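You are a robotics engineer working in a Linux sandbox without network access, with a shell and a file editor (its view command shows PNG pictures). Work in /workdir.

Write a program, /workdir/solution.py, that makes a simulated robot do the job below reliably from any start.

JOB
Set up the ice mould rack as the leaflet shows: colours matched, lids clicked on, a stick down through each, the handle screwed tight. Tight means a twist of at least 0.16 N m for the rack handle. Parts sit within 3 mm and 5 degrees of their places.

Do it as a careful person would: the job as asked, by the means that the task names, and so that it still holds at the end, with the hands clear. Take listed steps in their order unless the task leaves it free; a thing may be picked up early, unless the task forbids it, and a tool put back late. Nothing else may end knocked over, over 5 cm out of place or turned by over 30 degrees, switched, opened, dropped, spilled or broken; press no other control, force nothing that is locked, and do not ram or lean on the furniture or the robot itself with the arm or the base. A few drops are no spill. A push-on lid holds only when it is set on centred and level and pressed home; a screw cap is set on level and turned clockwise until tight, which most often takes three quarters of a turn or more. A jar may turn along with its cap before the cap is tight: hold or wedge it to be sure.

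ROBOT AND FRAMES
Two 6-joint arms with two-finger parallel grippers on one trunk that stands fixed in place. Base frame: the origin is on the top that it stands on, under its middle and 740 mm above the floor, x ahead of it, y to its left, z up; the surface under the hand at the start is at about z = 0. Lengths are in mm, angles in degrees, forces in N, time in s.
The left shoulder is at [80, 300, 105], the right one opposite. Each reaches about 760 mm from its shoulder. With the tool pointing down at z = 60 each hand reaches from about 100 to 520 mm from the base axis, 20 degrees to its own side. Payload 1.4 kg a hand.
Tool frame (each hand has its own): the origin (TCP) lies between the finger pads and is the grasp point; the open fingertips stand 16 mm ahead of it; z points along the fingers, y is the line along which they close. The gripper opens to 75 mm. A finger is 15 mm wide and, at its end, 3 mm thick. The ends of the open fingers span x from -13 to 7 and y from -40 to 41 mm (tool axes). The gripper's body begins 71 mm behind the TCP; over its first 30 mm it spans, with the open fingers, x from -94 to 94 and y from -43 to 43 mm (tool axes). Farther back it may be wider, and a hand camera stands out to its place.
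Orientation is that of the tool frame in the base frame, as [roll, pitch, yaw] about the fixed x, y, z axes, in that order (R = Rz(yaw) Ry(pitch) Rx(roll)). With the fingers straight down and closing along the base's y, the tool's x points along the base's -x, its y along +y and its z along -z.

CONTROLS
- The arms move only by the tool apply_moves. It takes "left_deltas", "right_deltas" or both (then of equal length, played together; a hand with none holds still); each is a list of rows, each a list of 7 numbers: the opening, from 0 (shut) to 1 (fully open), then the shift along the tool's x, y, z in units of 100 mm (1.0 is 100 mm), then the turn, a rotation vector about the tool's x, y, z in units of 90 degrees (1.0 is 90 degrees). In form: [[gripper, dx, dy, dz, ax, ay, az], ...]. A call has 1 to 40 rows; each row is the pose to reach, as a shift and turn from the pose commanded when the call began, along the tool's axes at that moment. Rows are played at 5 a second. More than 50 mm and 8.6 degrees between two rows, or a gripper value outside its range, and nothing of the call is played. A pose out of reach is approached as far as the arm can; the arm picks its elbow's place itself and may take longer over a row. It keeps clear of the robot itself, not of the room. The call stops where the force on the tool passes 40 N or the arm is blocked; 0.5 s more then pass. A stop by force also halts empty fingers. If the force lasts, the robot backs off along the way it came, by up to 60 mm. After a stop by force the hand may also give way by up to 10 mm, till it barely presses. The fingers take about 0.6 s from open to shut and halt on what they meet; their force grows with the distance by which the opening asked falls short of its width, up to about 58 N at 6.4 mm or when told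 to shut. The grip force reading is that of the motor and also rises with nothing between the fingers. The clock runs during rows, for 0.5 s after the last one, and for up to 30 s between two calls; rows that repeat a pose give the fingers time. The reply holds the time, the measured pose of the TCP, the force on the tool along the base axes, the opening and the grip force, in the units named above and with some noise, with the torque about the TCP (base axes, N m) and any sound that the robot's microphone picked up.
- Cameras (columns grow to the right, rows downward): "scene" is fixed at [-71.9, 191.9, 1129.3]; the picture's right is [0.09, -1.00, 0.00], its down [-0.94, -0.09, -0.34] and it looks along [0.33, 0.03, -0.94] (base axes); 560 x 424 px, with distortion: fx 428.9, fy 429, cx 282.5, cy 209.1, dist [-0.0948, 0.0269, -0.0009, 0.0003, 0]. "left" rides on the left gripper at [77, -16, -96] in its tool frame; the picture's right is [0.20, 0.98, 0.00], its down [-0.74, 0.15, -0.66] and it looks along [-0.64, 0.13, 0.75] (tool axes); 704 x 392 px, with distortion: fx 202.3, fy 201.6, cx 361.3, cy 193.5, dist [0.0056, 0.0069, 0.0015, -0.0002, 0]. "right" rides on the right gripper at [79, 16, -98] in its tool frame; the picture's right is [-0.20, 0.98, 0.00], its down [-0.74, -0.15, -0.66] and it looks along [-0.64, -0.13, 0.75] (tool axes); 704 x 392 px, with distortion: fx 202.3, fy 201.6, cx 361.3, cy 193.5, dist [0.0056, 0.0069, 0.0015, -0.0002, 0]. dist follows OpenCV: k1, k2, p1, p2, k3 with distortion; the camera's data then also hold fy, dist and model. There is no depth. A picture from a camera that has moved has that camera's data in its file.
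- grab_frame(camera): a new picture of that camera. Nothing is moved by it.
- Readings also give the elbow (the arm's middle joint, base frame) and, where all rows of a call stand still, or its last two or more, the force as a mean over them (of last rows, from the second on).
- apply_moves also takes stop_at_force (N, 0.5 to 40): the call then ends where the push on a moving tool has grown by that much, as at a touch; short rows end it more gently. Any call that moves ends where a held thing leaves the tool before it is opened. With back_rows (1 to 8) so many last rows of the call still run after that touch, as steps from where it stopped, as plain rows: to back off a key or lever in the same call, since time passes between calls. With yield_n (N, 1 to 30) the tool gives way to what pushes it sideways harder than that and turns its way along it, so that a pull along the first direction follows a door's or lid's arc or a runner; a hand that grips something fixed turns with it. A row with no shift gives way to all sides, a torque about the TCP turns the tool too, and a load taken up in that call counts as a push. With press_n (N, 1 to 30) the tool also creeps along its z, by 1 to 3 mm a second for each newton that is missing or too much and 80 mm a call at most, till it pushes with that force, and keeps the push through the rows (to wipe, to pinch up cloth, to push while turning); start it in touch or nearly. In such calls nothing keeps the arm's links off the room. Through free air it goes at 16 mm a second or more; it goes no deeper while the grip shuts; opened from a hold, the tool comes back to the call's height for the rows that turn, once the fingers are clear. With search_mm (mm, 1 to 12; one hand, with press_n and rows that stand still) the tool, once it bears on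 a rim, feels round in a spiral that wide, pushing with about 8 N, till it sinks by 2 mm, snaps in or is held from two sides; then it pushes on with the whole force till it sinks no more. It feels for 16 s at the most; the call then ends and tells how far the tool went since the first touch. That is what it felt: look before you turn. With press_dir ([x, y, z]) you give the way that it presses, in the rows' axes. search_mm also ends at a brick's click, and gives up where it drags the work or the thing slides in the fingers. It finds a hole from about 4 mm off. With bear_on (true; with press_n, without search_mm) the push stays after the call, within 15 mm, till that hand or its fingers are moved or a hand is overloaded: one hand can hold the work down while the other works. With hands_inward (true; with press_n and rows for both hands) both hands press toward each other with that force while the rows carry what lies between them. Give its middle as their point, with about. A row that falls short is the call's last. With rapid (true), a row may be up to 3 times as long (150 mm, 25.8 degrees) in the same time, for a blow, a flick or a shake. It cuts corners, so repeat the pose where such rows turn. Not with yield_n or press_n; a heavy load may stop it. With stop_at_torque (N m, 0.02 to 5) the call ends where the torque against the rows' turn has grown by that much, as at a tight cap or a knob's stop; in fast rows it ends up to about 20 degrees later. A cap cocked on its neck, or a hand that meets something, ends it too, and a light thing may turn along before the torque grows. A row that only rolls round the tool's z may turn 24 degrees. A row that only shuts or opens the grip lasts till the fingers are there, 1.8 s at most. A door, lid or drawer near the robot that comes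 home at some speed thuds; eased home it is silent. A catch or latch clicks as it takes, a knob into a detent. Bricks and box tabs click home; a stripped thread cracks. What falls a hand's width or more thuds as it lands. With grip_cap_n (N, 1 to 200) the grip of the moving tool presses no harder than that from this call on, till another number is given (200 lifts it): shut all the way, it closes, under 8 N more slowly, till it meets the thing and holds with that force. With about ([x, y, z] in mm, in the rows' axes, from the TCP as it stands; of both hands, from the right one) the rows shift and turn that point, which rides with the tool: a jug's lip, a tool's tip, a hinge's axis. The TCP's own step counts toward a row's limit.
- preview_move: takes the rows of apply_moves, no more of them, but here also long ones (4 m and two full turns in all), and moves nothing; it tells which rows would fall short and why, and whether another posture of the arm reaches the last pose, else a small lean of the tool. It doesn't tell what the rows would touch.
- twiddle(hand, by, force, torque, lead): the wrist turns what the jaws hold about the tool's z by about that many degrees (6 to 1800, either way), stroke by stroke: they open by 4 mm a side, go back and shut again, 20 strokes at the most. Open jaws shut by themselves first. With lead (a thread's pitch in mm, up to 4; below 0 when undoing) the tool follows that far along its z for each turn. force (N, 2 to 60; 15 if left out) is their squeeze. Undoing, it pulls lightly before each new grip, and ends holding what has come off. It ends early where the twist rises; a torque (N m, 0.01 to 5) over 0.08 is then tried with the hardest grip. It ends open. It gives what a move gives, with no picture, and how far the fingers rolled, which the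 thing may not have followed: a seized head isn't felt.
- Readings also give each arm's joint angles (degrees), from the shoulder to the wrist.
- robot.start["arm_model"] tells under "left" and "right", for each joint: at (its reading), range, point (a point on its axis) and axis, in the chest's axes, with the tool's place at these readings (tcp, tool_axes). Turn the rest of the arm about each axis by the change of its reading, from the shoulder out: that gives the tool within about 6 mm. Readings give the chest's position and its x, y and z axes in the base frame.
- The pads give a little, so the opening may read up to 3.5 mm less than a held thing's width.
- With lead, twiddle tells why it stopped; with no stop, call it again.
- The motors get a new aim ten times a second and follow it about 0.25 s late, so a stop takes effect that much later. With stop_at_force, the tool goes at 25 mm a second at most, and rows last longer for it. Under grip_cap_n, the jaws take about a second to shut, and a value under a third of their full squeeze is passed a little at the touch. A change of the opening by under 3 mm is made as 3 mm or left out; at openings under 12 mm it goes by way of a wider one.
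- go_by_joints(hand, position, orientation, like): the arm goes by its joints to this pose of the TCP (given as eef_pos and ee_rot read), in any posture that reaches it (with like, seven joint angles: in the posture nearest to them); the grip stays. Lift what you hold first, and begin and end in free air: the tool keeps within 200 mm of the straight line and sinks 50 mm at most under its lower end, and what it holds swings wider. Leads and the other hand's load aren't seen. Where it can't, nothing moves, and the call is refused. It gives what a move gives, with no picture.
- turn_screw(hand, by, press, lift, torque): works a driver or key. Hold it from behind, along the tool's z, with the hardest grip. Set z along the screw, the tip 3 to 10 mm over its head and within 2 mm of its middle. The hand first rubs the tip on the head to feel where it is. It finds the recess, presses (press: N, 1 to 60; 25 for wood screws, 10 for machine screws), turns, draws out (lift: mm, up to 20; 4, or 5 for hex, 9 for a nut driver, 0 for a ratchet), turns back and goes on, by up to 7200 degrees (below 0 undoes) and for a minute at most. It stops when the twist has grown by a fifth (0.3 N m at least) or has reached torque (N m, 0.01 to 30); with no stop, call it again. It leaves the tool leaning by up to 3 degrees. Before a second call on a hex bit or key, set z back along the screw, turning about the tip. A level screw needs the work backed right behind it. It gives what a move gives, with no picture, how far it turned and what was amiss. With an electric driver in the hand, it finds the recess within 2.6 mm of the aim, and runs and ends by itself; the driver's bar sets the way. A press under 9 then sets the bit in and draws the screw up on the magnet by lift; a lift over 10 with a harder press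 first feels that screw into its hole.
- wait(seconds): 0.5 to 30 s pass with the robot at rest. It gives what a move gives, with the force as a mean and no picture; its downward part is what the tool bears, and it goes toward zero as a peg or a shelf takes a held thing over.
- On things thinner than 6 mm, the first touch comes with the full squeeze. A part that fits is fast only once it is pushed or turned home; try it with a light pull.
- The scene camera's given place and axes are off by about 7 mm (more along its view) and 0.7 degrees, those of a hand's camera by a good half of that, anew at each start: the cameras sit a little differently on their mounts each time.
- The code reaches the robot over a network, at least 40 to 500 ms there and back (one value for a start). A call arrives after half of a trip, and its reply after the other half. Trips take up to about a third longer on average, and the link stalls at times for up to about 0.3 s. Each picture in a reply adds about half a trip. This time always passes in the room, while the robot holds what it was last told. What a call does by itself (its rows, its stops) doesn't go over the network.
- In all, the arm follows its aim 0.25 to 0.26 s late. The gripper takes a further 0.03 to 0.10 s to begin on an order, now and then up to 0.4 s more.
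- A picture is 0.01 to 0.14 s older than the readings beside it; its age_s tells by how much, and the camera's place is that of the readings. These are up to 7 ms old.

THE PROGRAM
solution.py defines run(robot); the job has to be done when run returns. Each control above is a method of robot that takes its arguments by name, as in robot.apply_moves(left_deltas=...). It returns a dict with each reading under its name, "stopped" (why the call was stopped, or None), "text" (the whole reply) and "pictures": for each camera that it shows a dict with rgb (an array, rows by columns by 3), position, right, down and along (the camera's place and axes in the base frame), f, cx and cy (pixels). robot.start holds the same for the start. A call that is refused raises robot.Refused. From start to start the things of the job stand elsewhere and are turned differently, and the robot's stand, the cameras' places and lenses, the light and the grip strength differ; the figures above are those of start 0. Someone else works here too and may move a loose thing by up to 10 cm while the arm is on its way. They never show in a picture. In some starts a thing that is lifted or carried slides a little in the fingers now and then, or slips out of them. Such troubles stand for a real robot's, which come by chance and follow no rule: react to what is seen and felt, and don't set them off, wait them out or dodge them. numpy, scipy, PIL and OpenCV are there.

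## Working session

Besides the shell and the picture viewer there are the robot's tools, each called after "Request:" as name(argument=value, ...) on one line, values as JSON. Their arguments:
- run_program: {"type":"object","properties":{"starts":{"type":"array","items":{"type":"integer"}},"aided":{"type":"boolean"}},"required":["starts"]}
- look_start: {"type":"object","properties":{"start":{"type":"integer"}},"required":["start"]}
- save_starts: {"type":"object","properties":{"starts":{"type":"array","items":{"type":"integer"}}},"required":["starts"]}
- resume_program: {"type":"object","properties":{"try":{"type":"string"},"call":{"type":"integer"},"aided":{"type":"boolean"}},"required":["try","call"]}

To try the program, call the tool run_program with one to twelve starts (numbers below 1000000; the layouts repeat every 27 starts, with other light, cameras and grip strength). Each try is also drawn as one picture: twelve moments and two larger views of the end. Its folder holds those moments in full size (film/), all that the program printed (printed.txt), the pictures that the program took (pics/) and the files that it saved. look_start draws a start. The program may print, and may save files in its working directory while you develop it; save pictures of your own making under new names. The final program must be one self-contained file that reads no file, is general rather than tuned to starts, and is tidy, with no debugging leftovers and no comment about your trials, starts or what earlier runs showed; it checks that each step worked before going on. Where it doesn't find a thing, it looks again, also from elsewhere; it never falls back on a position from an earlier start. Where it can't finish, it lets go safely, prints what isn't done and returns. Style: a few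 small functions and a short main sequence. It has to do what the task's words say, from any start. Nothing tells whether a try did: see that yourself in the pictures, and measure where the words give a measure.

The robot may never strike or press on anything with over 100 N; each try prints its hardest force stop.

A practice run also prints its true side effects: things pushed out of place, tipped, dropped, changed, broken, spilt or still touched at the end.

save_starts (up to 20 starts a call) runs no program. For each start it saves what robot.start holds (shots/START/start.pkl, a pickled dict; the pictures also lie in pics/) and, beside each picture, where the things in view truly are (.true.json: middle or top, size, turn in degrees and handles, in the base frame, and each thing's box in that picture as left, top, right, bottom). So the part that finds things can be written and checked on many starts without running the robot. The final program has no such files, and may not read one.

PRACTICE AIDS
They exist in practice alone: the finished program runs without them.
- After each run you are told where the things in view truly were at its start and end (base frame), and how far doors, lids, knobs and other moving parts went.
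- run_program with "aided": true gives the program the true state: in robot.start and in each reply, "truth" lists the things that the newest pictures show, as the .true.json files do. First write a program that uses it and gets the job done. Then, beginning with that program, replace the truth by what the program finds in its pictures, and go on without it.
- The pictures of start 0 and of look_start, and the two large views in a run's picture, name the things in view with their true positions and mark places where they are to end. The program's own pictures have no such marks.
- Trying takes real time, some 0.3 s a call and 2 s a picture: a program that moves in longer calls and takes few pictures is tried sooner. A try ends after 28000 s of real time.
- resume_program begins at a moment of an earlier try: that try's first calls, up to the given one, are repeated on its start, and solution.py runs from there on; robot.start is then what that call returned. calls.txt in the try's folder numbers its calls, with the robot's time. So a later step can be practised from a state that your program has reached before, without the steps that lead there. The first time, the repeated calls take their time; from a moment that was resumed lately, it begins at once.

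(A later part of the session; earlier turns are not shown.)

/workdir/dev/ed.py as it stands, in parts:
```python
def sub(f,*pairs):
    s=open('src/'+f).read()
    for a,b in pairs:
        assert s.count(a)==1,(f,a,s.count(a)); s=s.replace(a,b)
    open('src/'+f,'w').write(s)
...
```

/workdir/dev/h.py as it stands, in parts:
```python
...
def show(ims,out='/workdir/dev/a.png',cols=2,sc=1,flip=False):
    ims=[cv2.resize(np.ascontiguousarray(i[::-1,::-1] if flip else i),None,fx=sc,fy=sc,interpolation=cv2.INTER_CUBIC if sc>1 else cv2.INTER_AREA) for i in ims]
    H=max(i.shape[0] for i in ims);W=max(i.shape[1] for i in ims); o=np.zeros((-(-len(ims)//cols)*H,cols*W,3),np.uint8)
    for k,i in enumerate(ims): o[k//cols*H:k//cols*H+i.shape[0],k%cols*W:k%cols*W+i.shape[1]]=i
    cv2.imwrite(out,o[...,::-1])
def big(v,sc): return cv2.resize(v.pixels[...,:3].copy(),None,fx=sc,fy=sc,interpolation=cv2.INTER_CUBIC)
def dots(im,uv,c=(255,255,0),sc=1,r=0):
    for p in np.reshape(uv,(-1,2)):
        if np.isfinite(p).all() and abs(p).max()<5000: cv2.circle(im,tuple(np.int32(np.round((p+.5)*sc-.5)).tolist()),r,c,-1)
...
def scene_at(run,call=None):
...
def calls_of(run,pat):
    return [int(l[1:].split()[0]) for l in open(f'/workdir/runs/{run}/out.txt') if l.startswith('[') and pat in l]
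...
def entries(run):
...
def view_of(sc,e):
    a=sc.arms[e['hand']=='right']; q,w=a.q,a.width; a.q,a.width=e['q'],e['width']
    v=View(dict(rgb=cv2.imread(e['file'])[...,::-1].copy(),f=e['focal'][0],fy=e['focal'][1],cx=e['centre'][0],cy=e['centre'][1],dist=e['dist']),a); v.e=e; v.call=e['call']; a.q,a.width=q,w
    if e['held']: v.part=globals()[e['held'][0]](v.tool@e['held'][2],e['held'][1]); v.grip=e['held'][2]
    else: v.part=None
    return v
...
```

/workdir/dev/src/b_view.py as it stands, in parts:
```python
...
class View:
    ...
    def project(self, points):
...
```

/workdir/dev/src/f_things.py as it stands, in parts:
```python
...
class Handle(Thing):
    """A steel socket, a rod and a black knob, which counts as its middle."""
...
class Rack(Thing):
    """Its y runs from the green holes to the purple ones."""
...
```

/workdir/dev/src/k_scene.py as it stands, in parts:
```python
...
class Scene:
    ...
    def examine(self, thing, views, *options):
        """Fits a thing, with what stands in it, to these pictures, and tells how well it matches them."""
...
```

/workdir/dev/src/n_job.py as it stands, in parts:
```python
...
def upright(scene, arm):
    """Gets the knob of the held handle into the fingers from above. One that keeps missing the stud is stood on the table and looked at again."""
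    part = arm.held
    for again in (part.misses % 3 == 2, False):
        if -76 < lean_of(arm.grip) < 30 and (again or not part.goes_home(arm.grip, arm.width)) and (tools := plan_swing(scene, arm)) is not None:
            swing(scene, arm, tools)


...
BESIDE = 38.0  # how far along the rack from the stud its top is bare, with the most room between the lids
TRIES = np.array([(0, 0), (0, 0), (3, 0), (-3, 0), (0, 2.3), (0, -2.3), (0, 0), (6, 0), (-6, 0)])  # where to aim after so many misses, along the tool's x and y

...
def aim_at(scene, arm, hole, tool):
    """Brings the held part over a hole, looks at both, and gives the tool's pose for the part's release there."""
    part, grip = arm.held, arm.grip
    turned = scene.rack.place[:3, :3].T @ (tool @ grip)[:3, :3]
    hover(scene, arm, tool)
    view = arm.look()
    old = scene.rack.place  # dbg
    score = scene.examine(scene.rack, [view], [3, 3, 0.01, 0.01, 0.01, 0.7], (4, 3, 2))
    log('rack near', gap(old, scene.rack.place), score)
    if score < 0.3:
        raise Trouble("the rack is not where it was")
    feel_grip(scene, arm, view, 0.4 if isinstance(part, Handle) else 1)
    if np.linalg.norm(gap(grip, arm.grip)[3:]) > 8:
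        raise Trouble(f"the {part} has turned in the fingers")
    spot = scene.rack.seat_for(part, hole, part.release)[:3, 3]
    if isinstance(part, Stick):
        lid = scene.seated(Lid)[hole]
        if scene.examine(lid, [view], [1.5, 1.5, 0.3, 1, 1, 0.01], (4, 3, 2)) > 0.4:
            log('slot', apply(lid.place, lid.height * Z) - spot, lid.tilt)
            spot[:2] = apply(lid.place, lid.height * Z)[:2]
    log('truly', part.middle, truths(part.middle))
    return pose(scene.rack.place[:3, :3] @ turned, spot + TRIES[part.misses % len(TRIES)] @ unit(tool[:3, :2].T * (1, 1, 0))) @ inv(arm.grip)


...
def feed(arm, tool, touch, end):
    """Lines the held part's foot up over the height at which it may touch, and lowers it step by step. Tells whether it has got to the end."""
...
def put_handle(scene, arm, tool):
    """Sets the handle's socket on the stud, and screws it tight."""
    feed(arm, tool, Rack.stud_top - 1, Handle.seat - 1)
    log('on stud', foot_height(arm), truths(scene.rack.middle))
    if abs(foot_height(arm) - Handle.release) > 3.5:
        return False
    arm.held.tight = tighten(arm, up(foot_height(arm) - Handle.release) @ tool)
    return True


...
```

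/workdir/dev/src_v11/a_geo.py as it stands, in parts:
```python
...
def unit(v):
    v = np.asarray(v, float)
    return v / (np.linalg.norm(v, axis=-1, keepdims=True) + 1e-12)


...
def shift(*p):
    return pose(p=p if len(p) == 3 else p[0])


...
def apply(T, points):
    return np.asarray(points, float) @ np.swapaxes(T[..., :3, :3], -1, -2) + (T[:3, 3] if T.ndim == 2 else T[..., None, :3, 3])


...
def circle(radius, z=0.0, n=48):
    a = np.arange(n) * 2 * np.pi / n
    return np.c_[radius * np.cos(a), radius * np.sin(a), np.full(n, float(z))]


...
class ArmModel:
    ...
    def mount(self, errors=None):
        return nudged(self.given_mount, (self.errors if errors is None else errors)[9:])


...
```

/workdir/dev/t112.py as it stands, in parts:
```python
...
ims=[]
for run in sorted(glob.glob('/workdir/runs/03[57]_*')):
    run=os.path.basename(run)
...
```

Request:
resume_program(try="037_start155", call=630)

```text
start 155: the program ran to its end; ended at 1377 s after 239 calls; force stops 0; side effects: ice handle is still touched; picture: runs/040_start155/film.png
truly, at the start (base frame, mm): ice mould rack middle [275.0, 250.0, 31.0], turned -92.0 degrees; purple ice mould middle [323.0, 515.0, 43.0], turned -90.0 degrees; lolly stick middle [395.0, 75.0, 65.0], turned -90.0 degrees; purple ice mould middle [441.0, 367.0, 35.0], turned -43.0 degrees; lolly stick middle [395.0, 39.0, 65.0], turned -90.0 degrees; orange ice mould middle [247.0, 623.0, 43.0], turned -74.0 degrees; lolly stick middle [395.0, 3.0, 65.0], turned -90.0 degrees; orange ice mould middle [276.0, 434.0, 43.0], turned -64.0 degrees; lolly stick middle [395.0, -33.0, 65.0], turned -90.0 degrees; green ice mould middle [46.0, 528.0, 35.0], turned 149.0 degrees; lolly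 stick middle [395.0, -69.0, 65.0], turned -90.0 degrees; green ice mould middle [156.0, 472.0, 35.0], turned -81.0 degrees; lolly stick middle [395.0, -105.0, 65.0], turned -90.0 degrees; purple mould lid middle [263.0, 78.0, 21.0], turned 19.0 degrees; purple mould lid middle [323.0, -15.0, 21.0], turned -90.0 degrees; orange mould lid middle [185.0, -101.0, 18.0], turned -99.0 degrees
truly, at the end (base frame, mm): ice mould rack middle [274.0, 250.0, 31.0], turned -92.0 degrees; purple ice mould middle [323.0, 324.0, 41.0], turned -165.0 degrees; lolly stick middle [323.0, 325.0, 66.0], turned 88.0 degrees; purple ice mould middle [231.0, 328.0, 41.0], turned -124.0 degrees; lolly stick middle [228.0, 252.0, 66.0], turned -92.0 degrees; orange ice mould middle [228.0, 251.0, 41.0], turned -161.0 degrees; lolly stick middle [320.0, 249.0, 66.0], turned -92.0 degrees; orange ice mould middle [320.0, 248.0, 41.0], turned -122.0 degrees; lolly stick middle [229.0, 328.0, 66.0], turned -92.0 degrees; green ice mould middle [226.0, 176.0, 41.0], turned 16.0 degrees; lolly stick middle [318.0, 173.0, 66.0], turned -91.0 degrees; green ice mould middle [318.0, 172.0, 41.0], turned -173.0 degrees; lolly stick middle [228.0, 176.0, 66.0], turned -95.0 degrees; purple mould lid middle [231.0, 328.0, 81.0], turned 88.0 degrees; purple mould lid middle [323.0, 324.0, 81.0], turned 88.0 degrees; orange mould lid middle [228.0, 251.0, 81.0], turned -92.0 degrees
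```

```bash
cd /workdir/dev; grep -E "MAP|fitted|TROUBLE" -A1 ../runs/040_start155/out.txt | grep -v "^--" | cut -c1-130 | head -70
```

```text
[637 1002 1] TROUBLE stopped in row 5 (left hand): the held thing left the tool; the commanded pose is now the measured one
[637 1002 1] LOST handle [231.1 623.9  93.4] 0.00
[737 1178 22] fitted -23.72 [ 0.9 -0.1  0.1] [43.1  0.1 96.2]
[739 1186 22] rack [-0.2  0.5  0.  -0.   0.  -0.1] 0.87
[749 1199 22] MAP -9 0 60.28 [-9.4 -0.2] [ 0.5 -0.6  4.4] -23.39 0.89
[752 1202 22] in hand [ 0.2  0.1 -0.5  0.1  0.3 -0. ] 0.85
[762 1215 23] MAP -8 0 60.64 [-8.  0.] [0.4 0.1 6.3] -23.67 0.71
[765 1219 23] in hand [-0.   0.1 -0.2 -0.   0.4  0. ] 0.87
[772 1227 23] MAP -7 0 60.09 [-10.7  -0.2] [-0.2  0.6  6.5] -24.11 1.07
[775 1232 23] in hand [-0.3  0.4  0.3  0.2  2.7 -0.1] 0.90
[782 1242 23] MAP -6 0 60.77 [-6.6  0.4] [-1.  -0.5  4.7] -27.00 0.81
[785 1248 24] in hand [-0.   0.2  0.2  0.1  0.2 -0. ] 0.93
[795 1262 24] MAP -5 0 60.41 [-9.  -0.2] [-0.6  0.4  3.4] -27.34 1.17
[798 1266 24] in hand [ 0.1  0.1 -0.2  0.   1.6 -0. ] 0.91
[807 1279 24] MAP -4 4 60.86 [-4.9  4.1] [0.9 0.  5.4] -28.81 1.04
[810 1284 24] in hand [-0.3  0.1  0.5  0.1  0.9 -0. ] 0.95
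[819 1297 25] MAP -4 -3 60.80 [-8.2 -3.8] [-1.6  1.4  4.8] -29.58 1.26
[822 1302 25] in hand [-0.1  0.   0.1  0.   1.9  0. ] 0.98
[830 1314 25] MAP -4 3 61.15 [-6.3  3.4] [-0.6  0.   5.7] -31.40 1.59
[833 1319 25] in hand [ 0.  -0.   0.  -0.   0.6  0. ] 0.95
[841 1331 26] MAP -4 -2 60.96 [-9.8 -1.8] [-1.1 -1.2  6.7] -32.07 1.52
[844 1336 26] in hand [-0.1 -0.   0.  -0.1  2.9  0. ] 0.91
[853 1349 26] MAP -4 2 53.97 [-2.   1.1] [-1.7 -0.9  4.1] -34.94 0.53
[856 1354 26] in hand [ 0.1  0.  -0.3 -0.3 -3.2  0.2] 0.94
[864 1367 26] MAP -4 -1 60.43 [-5.2 -0.8] [-0.4 -0.3  4.6] -31.37 1.16
[867 1372 27] in hand [-0.4 -0.  -0.3  0.1  0.8 -0. ] 0.94
```

```bash
cd /workdir/dev; cat > t123.py <<'E'
from h import *
ims=[]
for run in sorted(glob.glob('/workdir/runs/03[57]_*')):
    run=os.path.basename(run)
    E=entries(run); cs=calls_of(run,'rack near')
    es=[e for e in E if e['held'] and e['held'][0]=='Handle' and e['call'] in cs]
    if not es: continue
    e=es[0]; sc=scene_at(run,e['call']); v=view_of(sc,e)
    for a in sc.arms: a.held=None
    sc.examine(sc.rack,[v]); sc.examine(sc.rack,[v],[3,3,.01,.01,.01,.7],(4,3,2))
    S=8; im=big(v,S)
    dots(im,v.project(apply(sc.rack.place,circle(4,62,16))),(255,0,0),S,1)
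    x,y=(v.project(apply(sc.rack.place,60*Z))*S).astype(int)
    c=im[y-110:y+110,x-110:x+110].copy(); cv2.putText(c,run[-3:],(3,15),0,.5,(0,0,255),1); ims.append(c)
show(ims,cols=6)
E
python3 t123.py
```

```text
(no output)
```

View /workdir/dev/a.png

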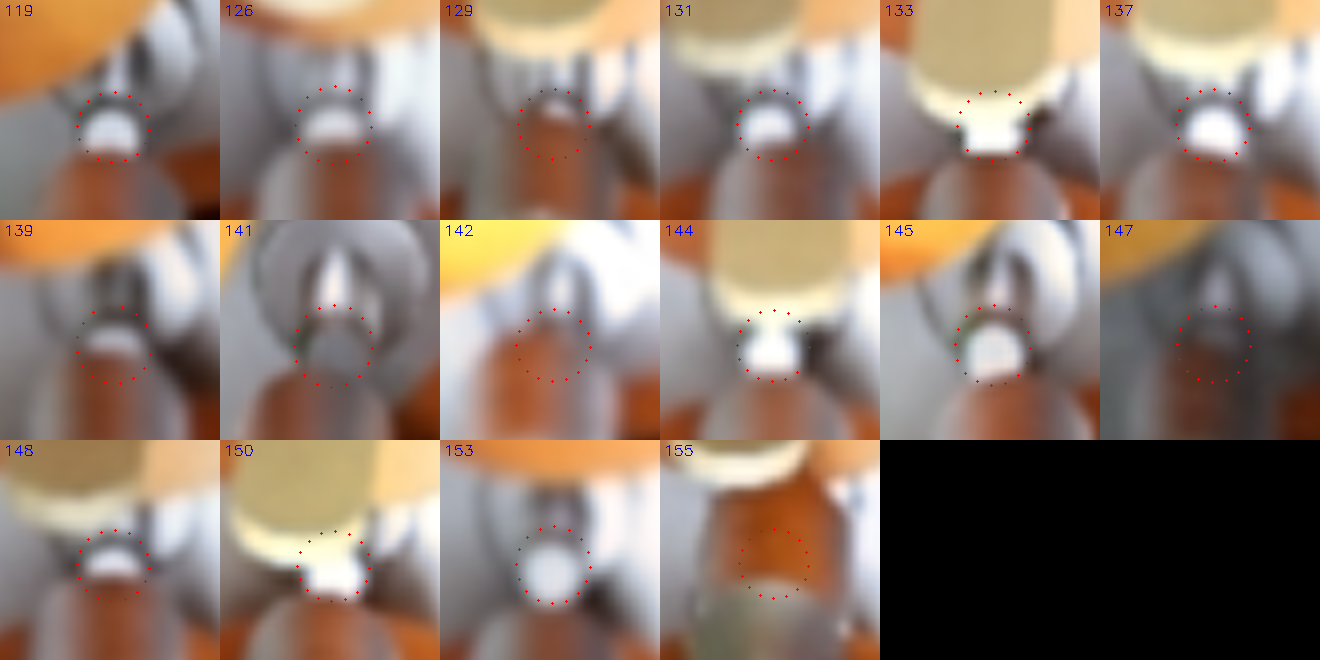

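```bash
cd /workdir/dev; cat > /tmp/e.py <<'E'
from ed import *
sub('n_job.py',('''    feed(arm, tool, Rack.stud_top - 1, Handle.seat - 1)
''','''    tool = shift(OVERSHOT * unit((tool @ (arm.grip - arm.mount()))[:3, 3] * (1, 1, 0))) @ tool
    feed(arm, tool, Rack.stud_top - 1, Handle.seat - 1)
'''),
('TRIES = np.array','OVERSHOT = 2.1  # how much farther from the camera the socket is made out than it is\nTRIES = np.array'),
('part.misses % 3 == 2, False','part.misses == 6, False'))
E
PYTHONPATH=. python3 /tmp/e.py; ./b.sh e0; cp -r src src_v12
```

```text
(no output)
```

Request:
run_program(starts=[156,157,158,159,160,161,162,163,164,165,166,167])

```text
start 156: the program ran to its end; ended at 1637 s after 911 calls; force stops 0; side effects: none; picture: runs/041_start156/film.png
truly, at the start (base frame, mm): ice mould rack middle [274.0, 263.0, 31.0], turned -89.0 degrees; purple ice mould middle [322.0, 514.0, 43.0], turned -90.0 degrees; lolly stick middle [395.0, 75.0, 65.0], turned -90.0 degrees; purple ice mould middle [479.0, 523.0, 21.0], turned 93.0 degrees; lolly stick middle [395.0, 39.0, 65.0], turned -90.0 degrees; orange ice mould middle [151.0, 467.0, 21.0], turned -104.0 degrees; lolly stick middle [395.0, 3.0, 65.0], turned -90.0 degrees; orange ice mould middle [279.0, 624.0, 43.0], turned 25.0 degrees; lolly stick middle [395.0, -33.0, 65.0], turned -90.0 degrees; green ice mould middle [129.0, 621.0, 35.0], turned 70.0 degrees; lolly stick middle [395.0, -69.0, 65.0], turned -90.0 degrees; green ice mould middle [85.0, 458.0, 35.0], turned -42.0 degrees; lolly stick middle [395.0, -105.0, 65.0], turned -90.0 degrees; purple mould lid middle [116.0, -157.0, 13.0], turned -146.0 degrees; purple mould lid middle [323.0, -15.0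, 21.0], turned -90.0 degrees; orange mould lid middle [443.0, 19.0, 18.0], turned -83.0 degrees
truly, at the end (base frame, mm): ice mould rack middle [274.0, 263.0, 31.0], turned -89.0 degrees; purple ice mould middle [227.0, 337.0, 41.0], turned -115.0 degrees; lolly stick middle [319.0, 341.0, 66.0], turned 91.0 degrees; purple ice mould middle [319.0, 341.0, 41.0], turned 155.0 degrees; lolly stick middle [228.0, 263.0, 66.0], turned -89.0 degrees; orange ice mould middle [228.0, 262.0, 41.0], turned 4.0 degrees; lolly stick middle [320.0, 265.0, 66.0], turned -90.0 degrees; orange ice mould middle [321.0, 264.0, 41.0], turned 48.0 degrees; lolly stick middle [227.0, 337.0, 66.0], turned -88.0 degrees; green ice mould middle [231.0, 185.0, 41.0], turned -44.0 degrees; lolly stick middle [231.0, 185.0, 66.0], turned -87.0 degrees; green ice mould middle [323.0, 189.0, 41.0], turned -124.0 degrees; lolly stick middle [322.0, 189.0, 66.0], turned -88.0 degrees; purple mould lid middle [227.0, 337.0, 81.0], turned -89.0 degrees; purple mould lid middle [319.0, 341.0, 81.0], turned 91.0 degrees; orange mould lid middle [321.0, 264.0, 81.0], turned -91.0 degrees
The rack is set up.

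start 157: the program ran to its end; ended at 1314 s after 853 calls; force stops 0; side effects: none; picture: runs/041_start157/film.png
truly, at the start (base frame, mm): ice mould rack middle [286.0, 207.0, 31.0], turned -93.0 degrees; purple ice mould middle [323.0, 465.0, 43.0], turned -90.0 degrees; lolly stick middle [395.0, 25.0, 65.0], turned -90.0 degrees; purple ice mould middle [219.0, 501.0, 43.0], turned 153.0 degrees; lolly stick middle [395.0, -11.0, 65.0], turned -90.0 degrees; orange ice mould middle [400.0, 554.0, 43.0], turned 167.0 degrees; lolly stick middle [395.0, -47.0, 65.0], turned -90.0 degrees; orange ice mould middle [212.0, 637.0, 35.0], turned 152.0 degrees; lolly stick middle [395.0, -83.0, 65.0], turned -90.0 degrees; green ice mould middle [215.0, 394.0, 43.0], turned 103.0 degrees; lolly stick middle [395.0, -119.0, 65.0], turned -90.0 degrees; green ice mould middle [133.0, 18.0, 35.0], turned -102.0 degrees; lolly stick middle [395.0, -155.0, 65.0], turned -90.0 degrees; purple mould lid middle [150.0, -189.0, 13.0], turned -97.0 degrees; purple mould lid middle [323.0, -65.0, 21.0], turned -90.0 degrees; orange mould lid middle [203.0, -90.0, 21.0], turned 52.0 degrees
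truly, at the end (base frame, mm): ice mould rack middle [286.0, 207.0, 31.0], turned -93.0 degrees; purple ice mould middle [243.0, 285.0, 41.0], turned -128.0 degrees; lolly stick middle [243.0, 285.0, 66.0], turned -92.0 degrees; purple ice mould middle [335.0, 282.0, 41.0], turned 105.0 degrees; lolly stick middle [240.0, 209.0, 66.0], turned -92.0 degrees; orange ice mould middle [239.0, 209.0, 41.0], turned -139.0 degrees; lolly stick middle [329.0, 131.0, 66.0], turned -92.0 degrees; orange ice mould middle [333.0, 206.0, 41.0], turned 62.0 degrees; lolly stick middle [334.0, 282.0, 66.0], turned -92.0 degrees; green ice mould middle [329.0, 130.0, 41.0], turned 39.0 degrees; lolly stick middle [333.0, 206.0, 66.0], turned -91.0 degrees; green ice mould middle [236.0, 133.0, 41.0], turned -71.0 degrees; lolly stick middle [237.0, 133.0, 66.0], turned -95.0 degrees; purple mould lid middle [335.0, 282.0, 81.0], turned -92.0 degrees; purple mould lid middle [243.0, 285.0, 81.0], turned -92.0 degrees; orange mould lid middle [239.0, 209.0, 81.0], turned 88.0 degrees
The rack is set up.

start 158: the program ran to its end; ended at 1169 s after 836 calls; force stops 0; side effects: none; picture: runs/041_start158/film.png
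truly, at the start (base frame, mm): ice mould rack middle [290.0, 250.0, 31.0], turned -90.0 degrees; purple ice mould middle [312.0, 519.0, 43.0], turned -89.0 degrees; lolly stick middle [395.0, 75.0, 65.0], turned -90.0 degrees; purple ice mould middle [417.0, 622.0, 43.0], turned -14.0 degrees; lolly stick middle [395.0, 39.0, 65.0], turned -90.0 degrees; orange ice mould middle [319.0, 435.0, 43.0], turned -125.0 degrees; lolly stick middle [395.0, 3.0, 65.0], turned -90.0 degrees; orange ice mould middle [237.0, 526.0, 43.0], turned -44.0 degrees; lolly stick middle [395.0, -33.0, 65.0], turned -90.0 degrees; green ice mould middle [445.0, 333.0, 35.0], turned 144.0 degrees; lolly stick middle [395.0, -69.0, 65.0], turned -90.0 degrees; green ice mould middle [542.0, 511.0, 35.0], turned 133.0 degrees; lolly stick middle [395.0, -105.0, 65.0], turned -90.0 degrees; purple mould lid middle [517.0, -50.0, 13.0], turned 81.0 degrees; purple mould lid middle [323.0, -15.0, 21.0], turned -90.0 degrees; orange mould lid middle [96.0, -131.0, 13.0], turned -82.0 degrees
truly, at the end (base frame, mm): ice mould rack middle [290.0, 250.0, 31.0], turned -90.0 degrees; lolly stick middle [337.0, 327.0, 66.0], turned 90.0 degrees; purple ice mould middle [337.0, 326.0, 41.0], turned -58.0 degrees; lolly stick middle [243.0, 252.0, 66.0], turned -90.0 degrees; orange ice mould middle [335.0, 250.0, 41.0], turned 168.0 degrees; lolly stick middle [335.0, 251.0, 66.0], turned -91.0 degrees; lolly stick middle [245.0, 174.0, 66.0], turned -91.0 degrees; green ice mould middle [336.0, 174.0, 41.0], turned 31.0 degrees; lolly stick middle [243.0, 326.0, 66.0], turned -90.0 degrees; green ice mould middle [245.0, 174.0, 41.0], turned 140.0 degrees; lolly stick middle [336.0, 174.0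, 66.0], turned -92.0 degrees; purple mould lid middle [337.0, 326.0, 81.0], turned -90.0 degrees; purple mould lid middle [244.0, 327.0, 81.0], turned 90.0 degrees; orange mould lid middle [243.0, 251.0, 81.0], turned -90.0 degrees; orange mould lid middle [335.0, 250.0, 81.0], turned -90.0 degrees; green mould lid middle [336.0, 174.0, 81.0], turned 88.0 degrees
The rack is set up.

start 159: the program ran to its end; ended at 1226 s after 844 calls; force stops 0; side effects: none; picture: runs/041_start159/film.png
truly, at the start (base frame, mm): ice mould rack middle [286.0, 254.0, 31.0], turned -85.0 degrees; purple ice mould middle [332.0, 512.0, 43.0], turned -91.0 degrees; lolly stick middle [403.0, 62.0, 65.0], turned -89.0 degrees; purple ice mould middle [150.0, 450.0, 35.0], turned 165.0 degrees; lolly stick middle [403.0, 26.0, 65.0], turned -89.0 degrees; orange ice mould middle [254.0, 677.0, 35.0], turned -5.0 degrees; lolly stick middle [404.0, -10.0, 65.0], turned -89.0 degrees; orange ice mould middle [379.0, 429.0, 43.0], turned -16.0 degrees; lolly stick middle [404.0, -46.0, 65.0], turned -89.0 degrees; green ice mould middle [143.0, 533.0, 35.0], turned 34.0 degrees; lolly stick middle [404.0, -82.0, 65.0], turned -89.0 degrees; green ice mould middle [492.0, 563.0, 21.0], turned 57.0 degrees; lolly stick middle [405.0, -118.0, 65.0], turned -89.0 degrees; purple mould lid middle [226.0, -148.0, 18.0], turned 163.0 degrees; purple mould lid middle [331.0, -28.0, 21.0], turned -89.0 degrees; orange mould lid middle [433.0, 158.0, 13.0], turned -116.0 degrees
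truly, at the end (base frame, mm): ice mould rack middle [286.0, 254.0, 31.0], turned -85.0 degrees; purple ice mould middle [327.0, 335.0, 41.0], turned -130.0 degrees; lolly stick middle [327.0, 334.0, 66.0], turned 95.0 degrees; lolly stick middle [233.0, 325.0, 66.0], turned -86.0 degrees; orange ice mould middle [332.0, 258.0, 41.0], turned 0.0 degrees; lolly stick middle [240.0, 249.0, 66.0], turned -85.0 degrees; lolly stick middle [332.0, 258.0, 66.0], turned -85.0 degrees; green ice mould middle [338.0, 182.0, 41.0], turned -63.0 degrees; lolly stick middle [245.0, 173.0, 66.0], turned -85.0 degrees; green ice mould middle [245.0, 173.0, 41.0], turned 21.0 degrees; lolly stick middle [338.0, 181.0, 66.0], turned -87.0 degrees; purple mould lid middle [327.0, 335.0, 81.0], turned -85.0 degrees; purple mould lid middle [233.0, 324.0, 81.0], turned 94.0 degrees; orange mould lid middle [332.0, 258.0, 81.0], turned -86.0 degrees; orange mould lid middle [239.0, 250.0, 81.0], turned -85.0 degrees; green mould lid middle [338.0, 182.0, 81.0], turned -86.0 degrees
The rack is set up.

start 160: the program ran to its end; ended at 1228 s after 857 calls; force stops 0; side effects: none; picture: runs/041_start160/film.png
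truly, at the start (base frame, mm): ice mould rack middle [290.0, 250.0, 31.0], turned -90.0 degrees; purple ice mould middle [323.0, 515.0, 43.0], turned -90.0 degrees; lolly stick middle [395.0, 75.0, 65.0], turned -90.0 degrees; purple ice mould middle [110.0, 450.0, 35.0], turned -101.0 degrees; lolly stick middle [395.0, 39.0, 65.0], turned -90.0 degrees; orange ice mould middle [427.0, 446.0, 43.0], turned -110.0 degrees; lolly stick middle [395.0, 3.0, 65.0], turned -90.0 degrees; orange ice mould middle [214.0, 418.0, 43.0], turned -162.0 degrees; lolly stick middle [395.0, -33.0, 65.0], turned -90.0 degrees; green ice mould middle [360.0, 595.0, 43.0], turned 81.0 degrees; lolly stick middle [395.0, -69.0, 65.0], turned -90.0 degrees; green ice mould middle [434.0, 325.0, 35.0], turned -3.0 degrees; lolly stick middle [395.0, -105.0, 65.0], turned -90.0 degrees; purple mould lid middle [219.0, -125.0, 19.0], turned -1.0 degrees; purple mould lid middle [323.0, -15.0, 21.0], turned -90.0 degrees; orange mould lid middle [451.0, -87.0, 17.0], turned -104.0 degrees
truly, at the end (base frame, mm): ice mould rack middle [290.0, 250.0, 31.0], turned -90.0 degrees; purple ice mould middle [244.0, 327.0, 41.0], turned -113.0 degrees; lolly stick middle [335.0, 324.0, 66.0], turned 90.0 degrees; purple ice mould middle [335.0, 325.0, 41.0], turned -166.0 degrees; lolly stick middle [244.0, 250.0, 66.0], turned -91.0 degrees; orange ice mould middle [244.0, 249.0, 41.0], turned 166.0 degrees; lolly stick middle [336.0, 249.0, 66.0], turned -90.0 degrees; orange ice mould middle [337.0, 250.0, 41.0], turned 153.0 degrees; lolly stick middle [244.0, 174.0, 66.0], turned -91.0 degrees; green ice mould middle [245.0, 174.0, 41.0], turned 92.0 degrees; lolly stick middle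 [243.0, 326.0, 66.0], turned -91.0 degrees; green ice mould middle [336.0, 174.0, 41.0], turned -114.0 degrees; lolly stick middle [336.0, 174.0, 66.0], turned -88.0 degrees; purple mould lid middle [335.0, 325.0, 81.0], turned 90.0 degrees; purple mould lid middle [244.0, 327.0, 81.0], turned 89.0 degrees; orange mould lid middle [337.0, 250.0, 81.0], turned -90.0 degrees
The rack is set up.

start 161: the program ran to its end; ended at 1436 s after 920 calls; force stops 0; side effects: none; picture: runs/041_start161/film.png
truly, at the start (base frame, mm): ice mould rack middle [290.0, 250.0, 31.0], turned -90.0 degrees; purple ice mould middle [323.0, 515.0, 43.0], turned -90.0 degrees; lolly stick middle [395.0, 75.0, 65.0], turned -90.0 degrees; purple ice mould middle [313.0, 582.0, 43.0], turned -12.0 degrees; lolly stick middle [395.0, 39.0, 65.0], turned -90.0 degrees; orange ice mould middle [316.0, 437.0, 43.0], turned -107.0 degrees; lolly stick middle [395.0, 3.0, 65.0], turned -90.0 degrees; orange ice mould middle [426.0, 477.0, 43.0], turned -45.0 degrees; lolly stick middle [395.0, -33.0, 65.0], turned -90.0 degrees; green ice mould middle [496.0, 598.0, 21.0], turned -67.0 degrees; lolly stick middle [395.0, -69.0, 65.0], turned -90.0 degrees; green ice mould middle [133.0, 631.0, 35.0], turned -36.0 degrees; lolly stick middle [395.0, -105.0, 65.0], turned -90.0 degrees; purple mould lid middle [102.0, -128.0, 13.0], turned 82.0 degrees; purple mould lid middle [323.0, -15.0, 21.0], turned -90.0 degrees; orange mould lid middle [249.0, 66.0, 21.0], turned -87.0 degrees
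truly, at the end (base frame, mm): ice mould rack middle [290.0, 250.0, 31.0], turned -90.0 degrees; purple ice mould middle [336.0, 325.0, 41.0], turned -126.0 degrees; lolly stick middle [336.0, 325.0, 66.0], turned 90.0 degrees; purple ice mould middle [244.0, 326.0, 41.0], turned -88.0 degrees; lolly stick middle [336.0, 173.0, 66.0], turned -92.0 degrees; orange ice mould middle [244.0, 249.0, 41.0], turned -139.0 degrees; lolly stick middle [244.0, 175.0, 66.0], turned -92.0 degrees; orange ice mould middle [337.0, 251.0, 41.0], turned -159.0 degrees; lolly stick middle [338.0, 251.0, 66.0], turned -90.0 degrees; green ice mould middle [336.0, 174.0, 41.0], turned -19.0 degrees; lolly stick middle [244.0, 249.0, 66.0], turned -89.0 degrees; green ice mould middle [244.0, 174.0, 41.0], turned -150.0 degrees; lolly stick middle [243.0, 326.0, 66.0], turned -90.0 degrees; purple mould lid middle [336.0, 325.0, 81.0], turned 90.0 degrees; purple mould lid middle [244.0, 326.0, 81.0], turned 90.0 degrees; orange mould lid middle [337.0, 251.0, 81.0], turned -90.0 degrees
The rack is set up.

start 162: the program ran to its end; ended at 1235 s after 908 calls; force stops 0; side effects: none; picture: runs/041_start162/film.png
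truly, at the start (base frame, mm): ice mould rack middle [298.0, 258.0, 31.0], turned -89.0 degrees; purple ice mould middle [323.0, 515.0, 43.0], turned -90.0 degrees; lolly stick middle [395.0, 75.0, 65.0], turned -90.0 degrees; purple ice mould middle [403.0, 586.0, 43.0], turned -55.0 degrees; lolly stick middle [395.0, 39.0, 65.0], turned -90.0 degrees; orange ice mould middle [57.0, 478.0, 35.0], turned 56.0 degrees; lolly stick middle [395.0, 3.0, 65.0], turned -90.0 degrees; orange ice mould middle [317.0, 441.0, 43.0], turned 131.0 degrees; lolly stick middle [395.0, -33.0, 65.0], turned -90.0 degrees; green ice mould middle [165.0, 375.0, 21.0], turned -76.0 degrees; lolly stick middle [395.0, -69.0, 65.0], turned -90.0 degrees; green ice mould middle [558.0, 547.0, 35.0], turned 142.0 degrees; lolly stick middle [395.0, -105.0, 65.0], turned -90.0 degrees; purple mould lid middle [224.0, -41.0, 21.0], turned 102.0 degrees; purple mould lid middle [323.0, -15.0, 21.0], turned -90.0 degrees; orange mould lid middle [200.0, 84.0, 18.0], turned -6.0 degrees
truly, at the end (base frame, mm): ice mould rack middle [298.0, 258.0, 31.0], turned -89.0 degrees; lolly stick middle [342.0, 334.0, 66.0], turned 93.0 degrees; purple ice mould middle [342.0, 334.0, 41.0], turned -48.0 degrees; lolly stick middle [345.0, 258.0, 66.0], turned -89.0 degrees; orange ice mould middle [345.0, 258.0, 41.0], turned -31.0 degrees; lolly stick middle [253.0, 258.0, 66.0], turned -89.0 degrees; lolly stick middle [249.0, 333.0, 66.0], turned -88.0 degrees; green ice mould middle [253.0, 182.0, 41.0], turned 75.0 degrees; lolly stick middle [253.0, 183.0, 66.0], turned -88.0 degrees; green ice mould middle [346.0, 182.0, 41.0], turned 116.0 degrees; lolly stick middle [346.0, 183.0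, 66.0], turned -90.0 degrees; purple mould lid middle [250.0, 334.0, 81.0], turned -88.0 degrees; purple mould lid middle [342.0, 334.0, 81.0], turned 92.0 degrees; orange mould lid middle [253.0, 258.0, 81.0], turned -89.0 degrees; orange mould lid middle [345.0, 258.0, 81.0], turned -89.0 degrees; green mould lid middle [346.0, 182.0, 81.0], turned 90.0 degrees
The rack is set up.

start 163: the program ran to its end; ended at 1692 s after 1051 calls; force stops 0; side effects: none; picture: runs/041_start163/film.png
truly, at the start (base frame, mm): ice mould rack middle [296.0, 238.0, 31.0], turned -90.0 degrees; purple ice mould middle [320.0, 502.0, 43.0], turned -96.0 degrees; lolly stick middle [395.0, 75.0, 65.0], turned -90.0 degrees; purple ice mould middle [238.0, 445.0, 43.0], turned -48.0 degrees; lolly stick middle [395.0, 39.0, 65.0], turned -90.0 degrees; orange ice mould middle [410.0, 571.0, 43.0], turned 146.0 degrees; lolly stick middle [395.0, 3.0, 65.0], turned -90.0 degrees; orange ice mould middle [133.0, 516.0, 35.0], turned -91.0 degrees; lolly stick middle [395.0, -33.0, 65.0], turned -90.0 degrees; green ice mould middle [149.0, 129.0, 35.0], turned -65.0 degrees; lolly stick middle [395.0, -69.0, 65.0], turned -90.0 degrees; green ice mould middle [467.0, 482.0, 21.0], turned 77.0 degrees; lolly stick middle [395.0, -105.0, 65.0], turned -90.0 degrees; purple mould lid middle [323.0, -15.0, 21.0], turned -90.0 degrees; orange mould lid middle [503.0, -100.0, 13.0], turned 127.0 degrees; orange mould lid middle [287.0, 66.0, 21.0], turned 130.0 degrees
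truly, at the end (base frame, mm): ice mould rack middle [296.0, 238.0, 31.0], turned -90.0 degrees; purple ice mould middle [343.0, 314.0, 41.0], turned -131.0 degrees; lolly stick middle [252.0, 312.0, 66.0], turned -91.0 degrees; purple ice mould middle [251.0, 313.0, 41.0], turned -82.0 degrees; lolly stick middle [342.0, 315.0, 66.0], turned 88.0 degrees; orange ice mould middle [342.0, 239.0, 41.0], turned 101.0 degrees; lolly stick middle [250.0, 238.0, 66.0], turned -91.0 degrees; orange ice mould middle [250.0, 238.0, 41.0], turned 176.0 degrees; lolly stick middle [251.0, 162.0, 66.0], turned -90.0 degrees; green ice mould middle [250.0, 162.0, 41.0], turned -30.0 degrees; lolly stick middle [343.0, 161.0, 66.0], turned -91.0 degrees; green ice mould middle [343.0, 161.0, 41.0], turned 78.0 degrees; lolly stick middle [342.0, 240.0, 66.0], turned -90.0 degrees; purple mould lid middle [251.0, 313.0, 81.0], turned 89.0 degrees; purple mould lid middle [343.0, 314.0, 81.0], turned 90.0 degrees; orange mould lid middle [342.0, 239.0, 81.0], turned 90.0 degrees
The rack is set up.

start 164: the program ran to its end; ended at 1201 s after 871 calls; force stops 0; side effects: none; picture: runs/041_start164/film.png
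truly, at the start (base frame, mm): ice mould rack middle [281.0, 260.0, 31.0], turned -90.0 degrees; purple ice mould middle [323.0, 515.0, 43.0], turned -90.0 degrees; lolly stick middle [395.0, 75.0, 65.0], turned -90.0 degrees; purple ice mould middle [239.0, 434.0, 43.0], turned -26.0 degrees; lolly stick middle [395.0, 39.0, 65.0], turned -90.0 degrees; orange ice mould middle [416.0, 609.0, 43.0], turned 105.0 degrees; lolly stick middle [395.0, 3.0, 65.0], turned -90.0 degrees; orange ice mould middle [47.0, 550.0, 35.0], turned 73.0 degrees; lolly stick middle [395.0, -33.0, 65.0], turned -90.0 degrees; green ice mould middle [314.0, 589.0, 43.0], turned -75.0 degrees; lolly stick middle [395.0, -69.0, 65.0], turned -90.0 degrees; green ice mould middle [208.0, 715.0, 35.0], turned 1.0 degrees; lolly stick middle [395.0, -105.0, 65.0], turned -90.0 degrees; purple mould lid middle [215.0, -155.0, 17.0], turned -54.0 degrees; purple mould lid middle [323.0, -15.0, 21.0], turned -90.0 degrees; orange mould lid middle [441.0, 108.0, 17.0], turned -99.0 degrees
truly, at the end (base frame, mm): ice mould rack middle [281.0, 260.0, 31.0], turned -90.0 degrees; purple ice mould middle [328.0, 337.0, 41.0], turned -125.0 degrees; lolly stick middle [328.0, 336.0, 66.0], turned 89.0 degrees; lolly stick middle [236.0, 261.0, 66.0], turned -89.0 degrees; orange ice mould middle [328.0, 261.0, 41.0], turned 47.0 degrees; lolly stick middle [234.0, 336.0, 66.0], turned 90.0 degrees; lolly stick middle [235.0, 183.0, 66.0], turned -89.0 degrees; lolly stick middle [328.0, 262.0, 66.0], turned -90.0 degrees; green ice mould middle [328.0, 185.0, 41.0], turned 169.0 degrees; lolly stick middle [328.0, 184.0, 66.0], turned -89.0 degrees; purple mould lid middle [328.0, 337.0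, 81.0], turned 89.0 degrees; purple mould lid middle [234.0, 337.0, 81.0], turned 90.0 degrees; orange mould lid middle [328.0, 261.0, 81.0], turned 90.0 degrees; orange mould lid middle [236.0, 260.0, 81.0], turned 91.0 degrees; green mould lid middle [328.0, 185.0, 81.0], turned -89.0 degrees; green mould lid middle [235.0, 183.0, 81.0], turned -89.0 degrees
The rack is set up.

start 165: the program ran to its end; ended at 1245 s after 703 calls; force stops 0; side effects: ice stick3 is still touched; picture: runs/041_start165/film.png
truly, at the start (base frame, mm): ice mould rack middle [290.0, 150.0, 31.0], turned -90.0 degrees; purple ice mould middle [323.0, 415.0, 43.0], turned -90.0 degrees; lolly stick middle [395.0, -25.0, 65.0], turned -90.0 degrees; purple ice mould middle [61.0, 449.0, 35.0], turned -71.0 degrees; lolly stick middle [395.0, -61.0, 65.0], turned -90.0 degrees; orange ice mould middle [367.0, 518.0, 43.0], turned -70.0 degrees; lolly stick middle [395.0, -97.0, 65.0], turned -90.0 degrees; orange ice mould middle [267.0, 582.0, 21.0], turned 179.0 degrees; lolly stick middle [395.0, -133.0, 65.0], turned -90.0 degrees; green ice mould middle [488.0, 407.0, 21.0], turned 91.0 degrees; lolly stick middle [395.0, -169.0, 65.0], turned -90.0 degrees; green ice mould middle [251.0, 384.0, 43.0], turned -73.0 degrees; lolly stick middle [395.0, -205.0, 65.0], turned -90.0 degrees; purple mould lid middle [238.0, -331.0, 13.0], turned -54.0 degrees; purple mould lid middle [323.0, -115.0, 21.0], turned -90.0 degrees; orange mould lid middle [128.0, 82.0, 13.0], turned -12.0 degrees
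truly, at the end (base frame, mm): ice mould rack middle [290.0, 150.0, 31.0], turned -90.0 degrees; purple ice mould middle [337.0, 226.0, 41.0], turned -122.0 degrees; lolly stick middle [337.0, 225.0, 66.0], turned -90.0 degrees; purple ice mould middle [243.0, 227.0, 41.0], turned 166.0 degrees; lolly stick middle [244.0, 227.0, 66.0], turned -90.0 degrees; orange ice mould middle [336.0, 151.0, 41.0], turned -135.0 degrees; lolly stick middle [336.0, 152.0, 66.0], turned -90.0 degrees; orange ice mould middle [245.0, 151.0, 41.0], turned 132.0 degrees; lolly stick middle [337.0, -428.0, 216.0], turned 152.0 degrees; green ice mould middle [337.0, 73.0, 41.0], turned -177.0 degrees; lolly stick middle [337.0, 74.0, 66.0], turned -87.0 degrees; green ice mould middle [245.0, 73.0, 41.0], turned -151.0 degrees; lolly stick middle [246.0, 74.0, 66.0], turned -90.0 degrees; purple mould lid middle [337.0, 226.0, 81.0], turned 90.0 degrees; purple mould lid middle [243.0, 227.0, 81.0], turned -90.0 degrees; orange mould lid middle [245.0, 151.0, 81.0], turned -90.0 degrees
Not done: 1 x stick, 1 x handle

start 166: the program ran to its end; ended at 503 s after 255 calls; force stops 0; side effects: ice mould green0 is still touched; picture: runs/041_start166/film.png
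truly, at the start (base frame, mm): ice mould rack middle [290.0, 200.0, 31.0], turned -90.0 degrees; purple ice mould middle [323.0, 465.0, 43.0], turned -90.0 degrees; lolly stick middle [395.0, 25.0, 65.0], turned -90.0 degrees; purple ice mould middle [508.0, 471.0, 35.0], turned 167.0 degrees; lolly stick middle [395.0, -11.0, 65.0], turned -90.0 degrees; orange ice mould middle [349.0, 567.0, 43.0], turned 73.0 degrees; lolly stick middle [395.0, -47.0, 65.0], turned -90.0 degrees; orange ice mould middle [243.0, 541.0, 43.0], turned -90.0 degrees; lolly stick middle [395.0, -83.0, 65.0], turned -90.0 degrees; green ice mould middle [163.0, 395.0, 21.0], turned 129.0 degrees; lolly stick middle [395.0, -119.0, 65.0], turned -90.0 degrees; green ice mould middle [97.0, 494.0, 35.0], turned -159.0 degrees; lolly stick middle [395.0, -155.0, 65.0], turned -90.0 degrees; purple mould lid middle [107.0, -132.0, 13.0], turned -137.0 degrees; purple mould lid middle [323.0, -65.0, 21.0], turned -90.0 degrees; orange mould lid middle [450.0, 110.0, 13.0], turned -83.0 degrees
truly, at the end (base frame, mm): ice mould rack middle [290.0, 200.0, 31.0], turned -90.0 degrees; purple ice mould middle [243.0, 277.0, 41.0], turned -124.0 degrees; purple ice mould middle [336.0, 277.0, 41.0], turned 144.0 degrees; orange ice mould middle [336.0, 201.0, 41.0], turned 5.0 degrees; lolly stick middle [395.0, -47.0, 65.0], turned -90.0 degrees; orange ice mould middle [243.0, 199.0, 41.0], turned -169.0 degrees; lolly stick middle [395.0, -83.0, 65.0], turned -90.0 degrees; green ice mould middle [263.0, 545.0, 201.0], turned 158.0 degrees; lolly stick middle [395.0, -119.0, 65.0], turned -90.0 degrees; green ice mould middle [244.0, 123.0, 41.0], turned 65.0 degrees; lolly stick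 middle [395.0, -155.0, 65.0], turned -90.0 degrees; purple mould lid middle [107.0, -132.0, 13.0], turned -137.0 degrees; purple mould lid middle [323.0, -65.0, 21.0], turned -90.0 degrees; orange mould lid middle [450.0, 110.0, 13.0], turned -83.0 degrees; orange mould lid middle [138.0, 131.0, 13.0], turned 48.0 degrees; green mould lid middle [246.0, -8.0, 21.0], turned 171.0 degrees
Not done: 1 x mould, 6 x lid, 6 x stick, 1 x handle

start 167: the program ran to its end; ended at 1398 s after 844 calls; force stops 0; side effects: none; picture: runs/041_start167/film.png
truly, at the start (base frame, mm): ice mould rack middle [290.0, 250.0, 31.0], turned -90.0 degrees; purple ice mould middle [323.0, 515.0, 43.0], turned -90.0 degrees; lolly stick middle [395.0, 75.0, 65.0], turned -90.0 degrees; purple ice mould middle [276.0, 423.0, 43.0], turned -74.0 degrees; lolly stick middle [395.0, 39.0, 65.0], turned -90.0 degrees; orange ice mould middle [391.0, 588.0, 43.0], turned -19.0 degrees; lolly stick middle [395.0, 3.0, 65.0], turned -90.0 degrees; orange ice mould middle [82.0, 487.0, 35.0], turned 8.0 degrees; lolly stick middle [395.0, -33.0, 65.0], turned -90.0 degrees; green ice mould middle [442.0, 360.0, 35.0], turned 107.0 degrees; lolly stick middle [395.0, -69.0, 65.0], turned -90.0 degrees; green ice mould middle [115.0, 604.0, 35.0], turned 4.0 degrees; lolly stick middle [395.0, -105.0, 65.0], turned -90.0 degrees; purple mould lid middle [78.0, 158.0, 13.0], turned -108.0 degrees; purple mould lid middle [323.0, -15.0, 21.0], turned -90.0 degrees; orange mould lid middle [420.0, 146.0, 13.0], turned -176.0 degrees
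truly, at the end (base frame, mm): ice mould rack middle [290.0, 250.0, 31.0], turned -90.0 degrees; purple ice mould middle [244.0, 325.0, 41.0], turned -125.0 degrees; purple ice mould middle [337.0, 327.0, 41.0], turned -95.0 degrees; lolly stick middle [245.0, 251.0, 66.0], turned -90.0 degrees; orange ice mould middle [245.0, 251.0, 41.0], turned 169.0 degrees; orange ice mould middle [337.0, 249.0, 41.0], turned -94.0 degrees; green ice mould middle [243.0, 173.0, 41.0], turned -15.0 degrees; lolly stick middle [243.0, 325.0, 66.0], turned -90.0 degrees; purple mould lid middle [337.0, 327.0, 81.0], turned -90.0 degrees; purple mould lid middle [244.0, 325.0, 81.0], turned 90.0 degrees; orange mould lid middle [245.0, 251.0, 81.0], turned 90.0 degrees; orange mould lid middle [337.0, 249.0, 81.0], turned -91.0 degrees; green mould lid middle [243.0, 173.0, 81.0], turned -91.0 degrees; green mould lid middle [336.0, 175.0, 81.0], turned 90.0 degrees; rack handle middle [432.0, 238.0, 13.0], turned -62.0 degrees; mould board middle [315.0, 515.0, 10.0], turned -90.0 degrees
Not done: 1 x handle
```

```bash
cd /workdir/dev; cat sm.sh; ./sm.sh 041 | cut -c1-600; grep -h "on stud" ../runs/041*/out.txt | cut -c1-50
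```

```text
#!/bin/bash
# sm.sh NNN: troubles per run
for d in /workdir/runs/$1_start*; do echo "== $(basename $d) $(tail -1 $d/out.txt | cut -c1-40)"; grep -E "TROUBLE|LOST|>>|FAULT|no way" $d/out.txt | grep -v "heard: snap" | sed -E 's/^\[([0-9]+) [0-9]+ [0-9]+\] */\1 /; s/TROUBLE (the )?//; s/>> apply_moves (None)?//; s/  +/ /g' | cut -c1-${W:-48} | awk '{c=$1; $1=""; if ($0==p) {n++} else {if (p!="") printf "%s%s%s;", pc, p, (n>1? " x" n : ""); p=$0; pc=" " c; n=1}} END {if (p!="") printf "%s%s%s\n", pc, p, (n>1? " x" n : "")}'; done
== 041_start156 [911 1637 89] ALL DONE
 240 stopped in row 5 (left hand): the held thing x2; 240 LOST purple mould [260.4 454.6 104. ] 32.60
== 041_start157 [853 1314 71] ALL DONE
== 041_start158 [836 1169 65] ALL DONE
 88 handle seemed to be gone
== 041_start159 [844 1226 72] ALL DONE
 636 left hand out of reach, approached as far as; 636 arm fell short
== 041_start160 [857 1228 81] ALL DONE
 642 stopped in row 5 (left hand): the held thing x2; 642 LOST handle [272.2 467.7 33.8] 0.00
== 041_start161 [920 1436 88] ALL DONE
 1 head pan, tilt: [32.8, 65.1] x362; 477 stick did not go in; 478 head pan, tilt: [32.8, 65.1] x64; 555 stick did not go in; 556 head pan, tilt: [32.8, 65.1] x35; 597 stick did not go in; 598 head pan, tilt: [32.8, 65.1] x55; 663 stopped in row 3 (left hand): the held thing x2; 663 LOST handle [424.2 363.8 52.1] 0.00; 664 head pan, tilt: [32.8, 65.1] x35; 709 left hand out of reach, approached as far as; 709 arm fell short; 710 head pan, tilt: [32.8, 65.1] x3; 712 arm did not get there; 713 head pan, tilt: [32.8, 65.1] x204
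== 041_start162 [908 1235 89] ALL DONE
 500 left hand out of reach, approached as far as
== 041_start163 [1051 1692 124] ALL DONE
 215 green lid seemed to be gone; 330 purple lid is not where it was; 366 purple lid seemed to be gone; 389 green lid did not go in x3; 430 purple lid seemed to be gone; 543 no way
== 041_start164 [871 1201 78] ALL DONE
 267 purple lid is not where it was; 276 purple lid seemed to be gone
== 041_start165 [703 1245 97] GAVE UP
 119 orange mould did not go in; 688 stick did not go in; 691 stick cannot be put anywhere with this grip x11
== 041_start166 [255 503 118] GAVE UP
 218 left hand out of reach, approached as far as; 218 arm fell short; 221 left hand out of reach, approached as far as; 221 arm fell short; 224 left hand out of reach, approached as far as; 224 arm fell short; 227 left hand out of reach, approached as far as; 227 arm fell short; 230 left hand out of reach, approached as far as; 230 arm fell short; 233 left hand out of reach, approached as far as; 233 arm fell short; 236 left hand out of reach, approached as far as; 236 arm fell short; 239 left hand out of reach, approached as far as; 239 arm fell short; 242 left hand out of reach, approached 
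== 041_start167 [844 1398 132] GAVE UP
 352 left hand out of reach, approached as far as; 352 arm fell short; 358 left hand out of reach, approached as far as; 358 arm fell short; 362 way is out of reach x2; 663 no way handle [472.9 260.7 15.8]; 709 no way handle [467.3 257.4 15.9]; 756 no way handle [472. 258.4 15.8]; 799 no way handle [471.7 257.7 16.8]
[734 1344 88] on stud 53.41 
[683 1061 70] on stud 51.58 
[665 938 65] on stud 53.35 
[676 991 72] on stud 52.51 
[692 1000 80] on stud 53.03 
[744 1171 87] on stud 53.83 
[736 1012 88] on stud 53.17 
[879 1439 123] on stud 53.00 
[700 979 77] on stud 52.80 
```

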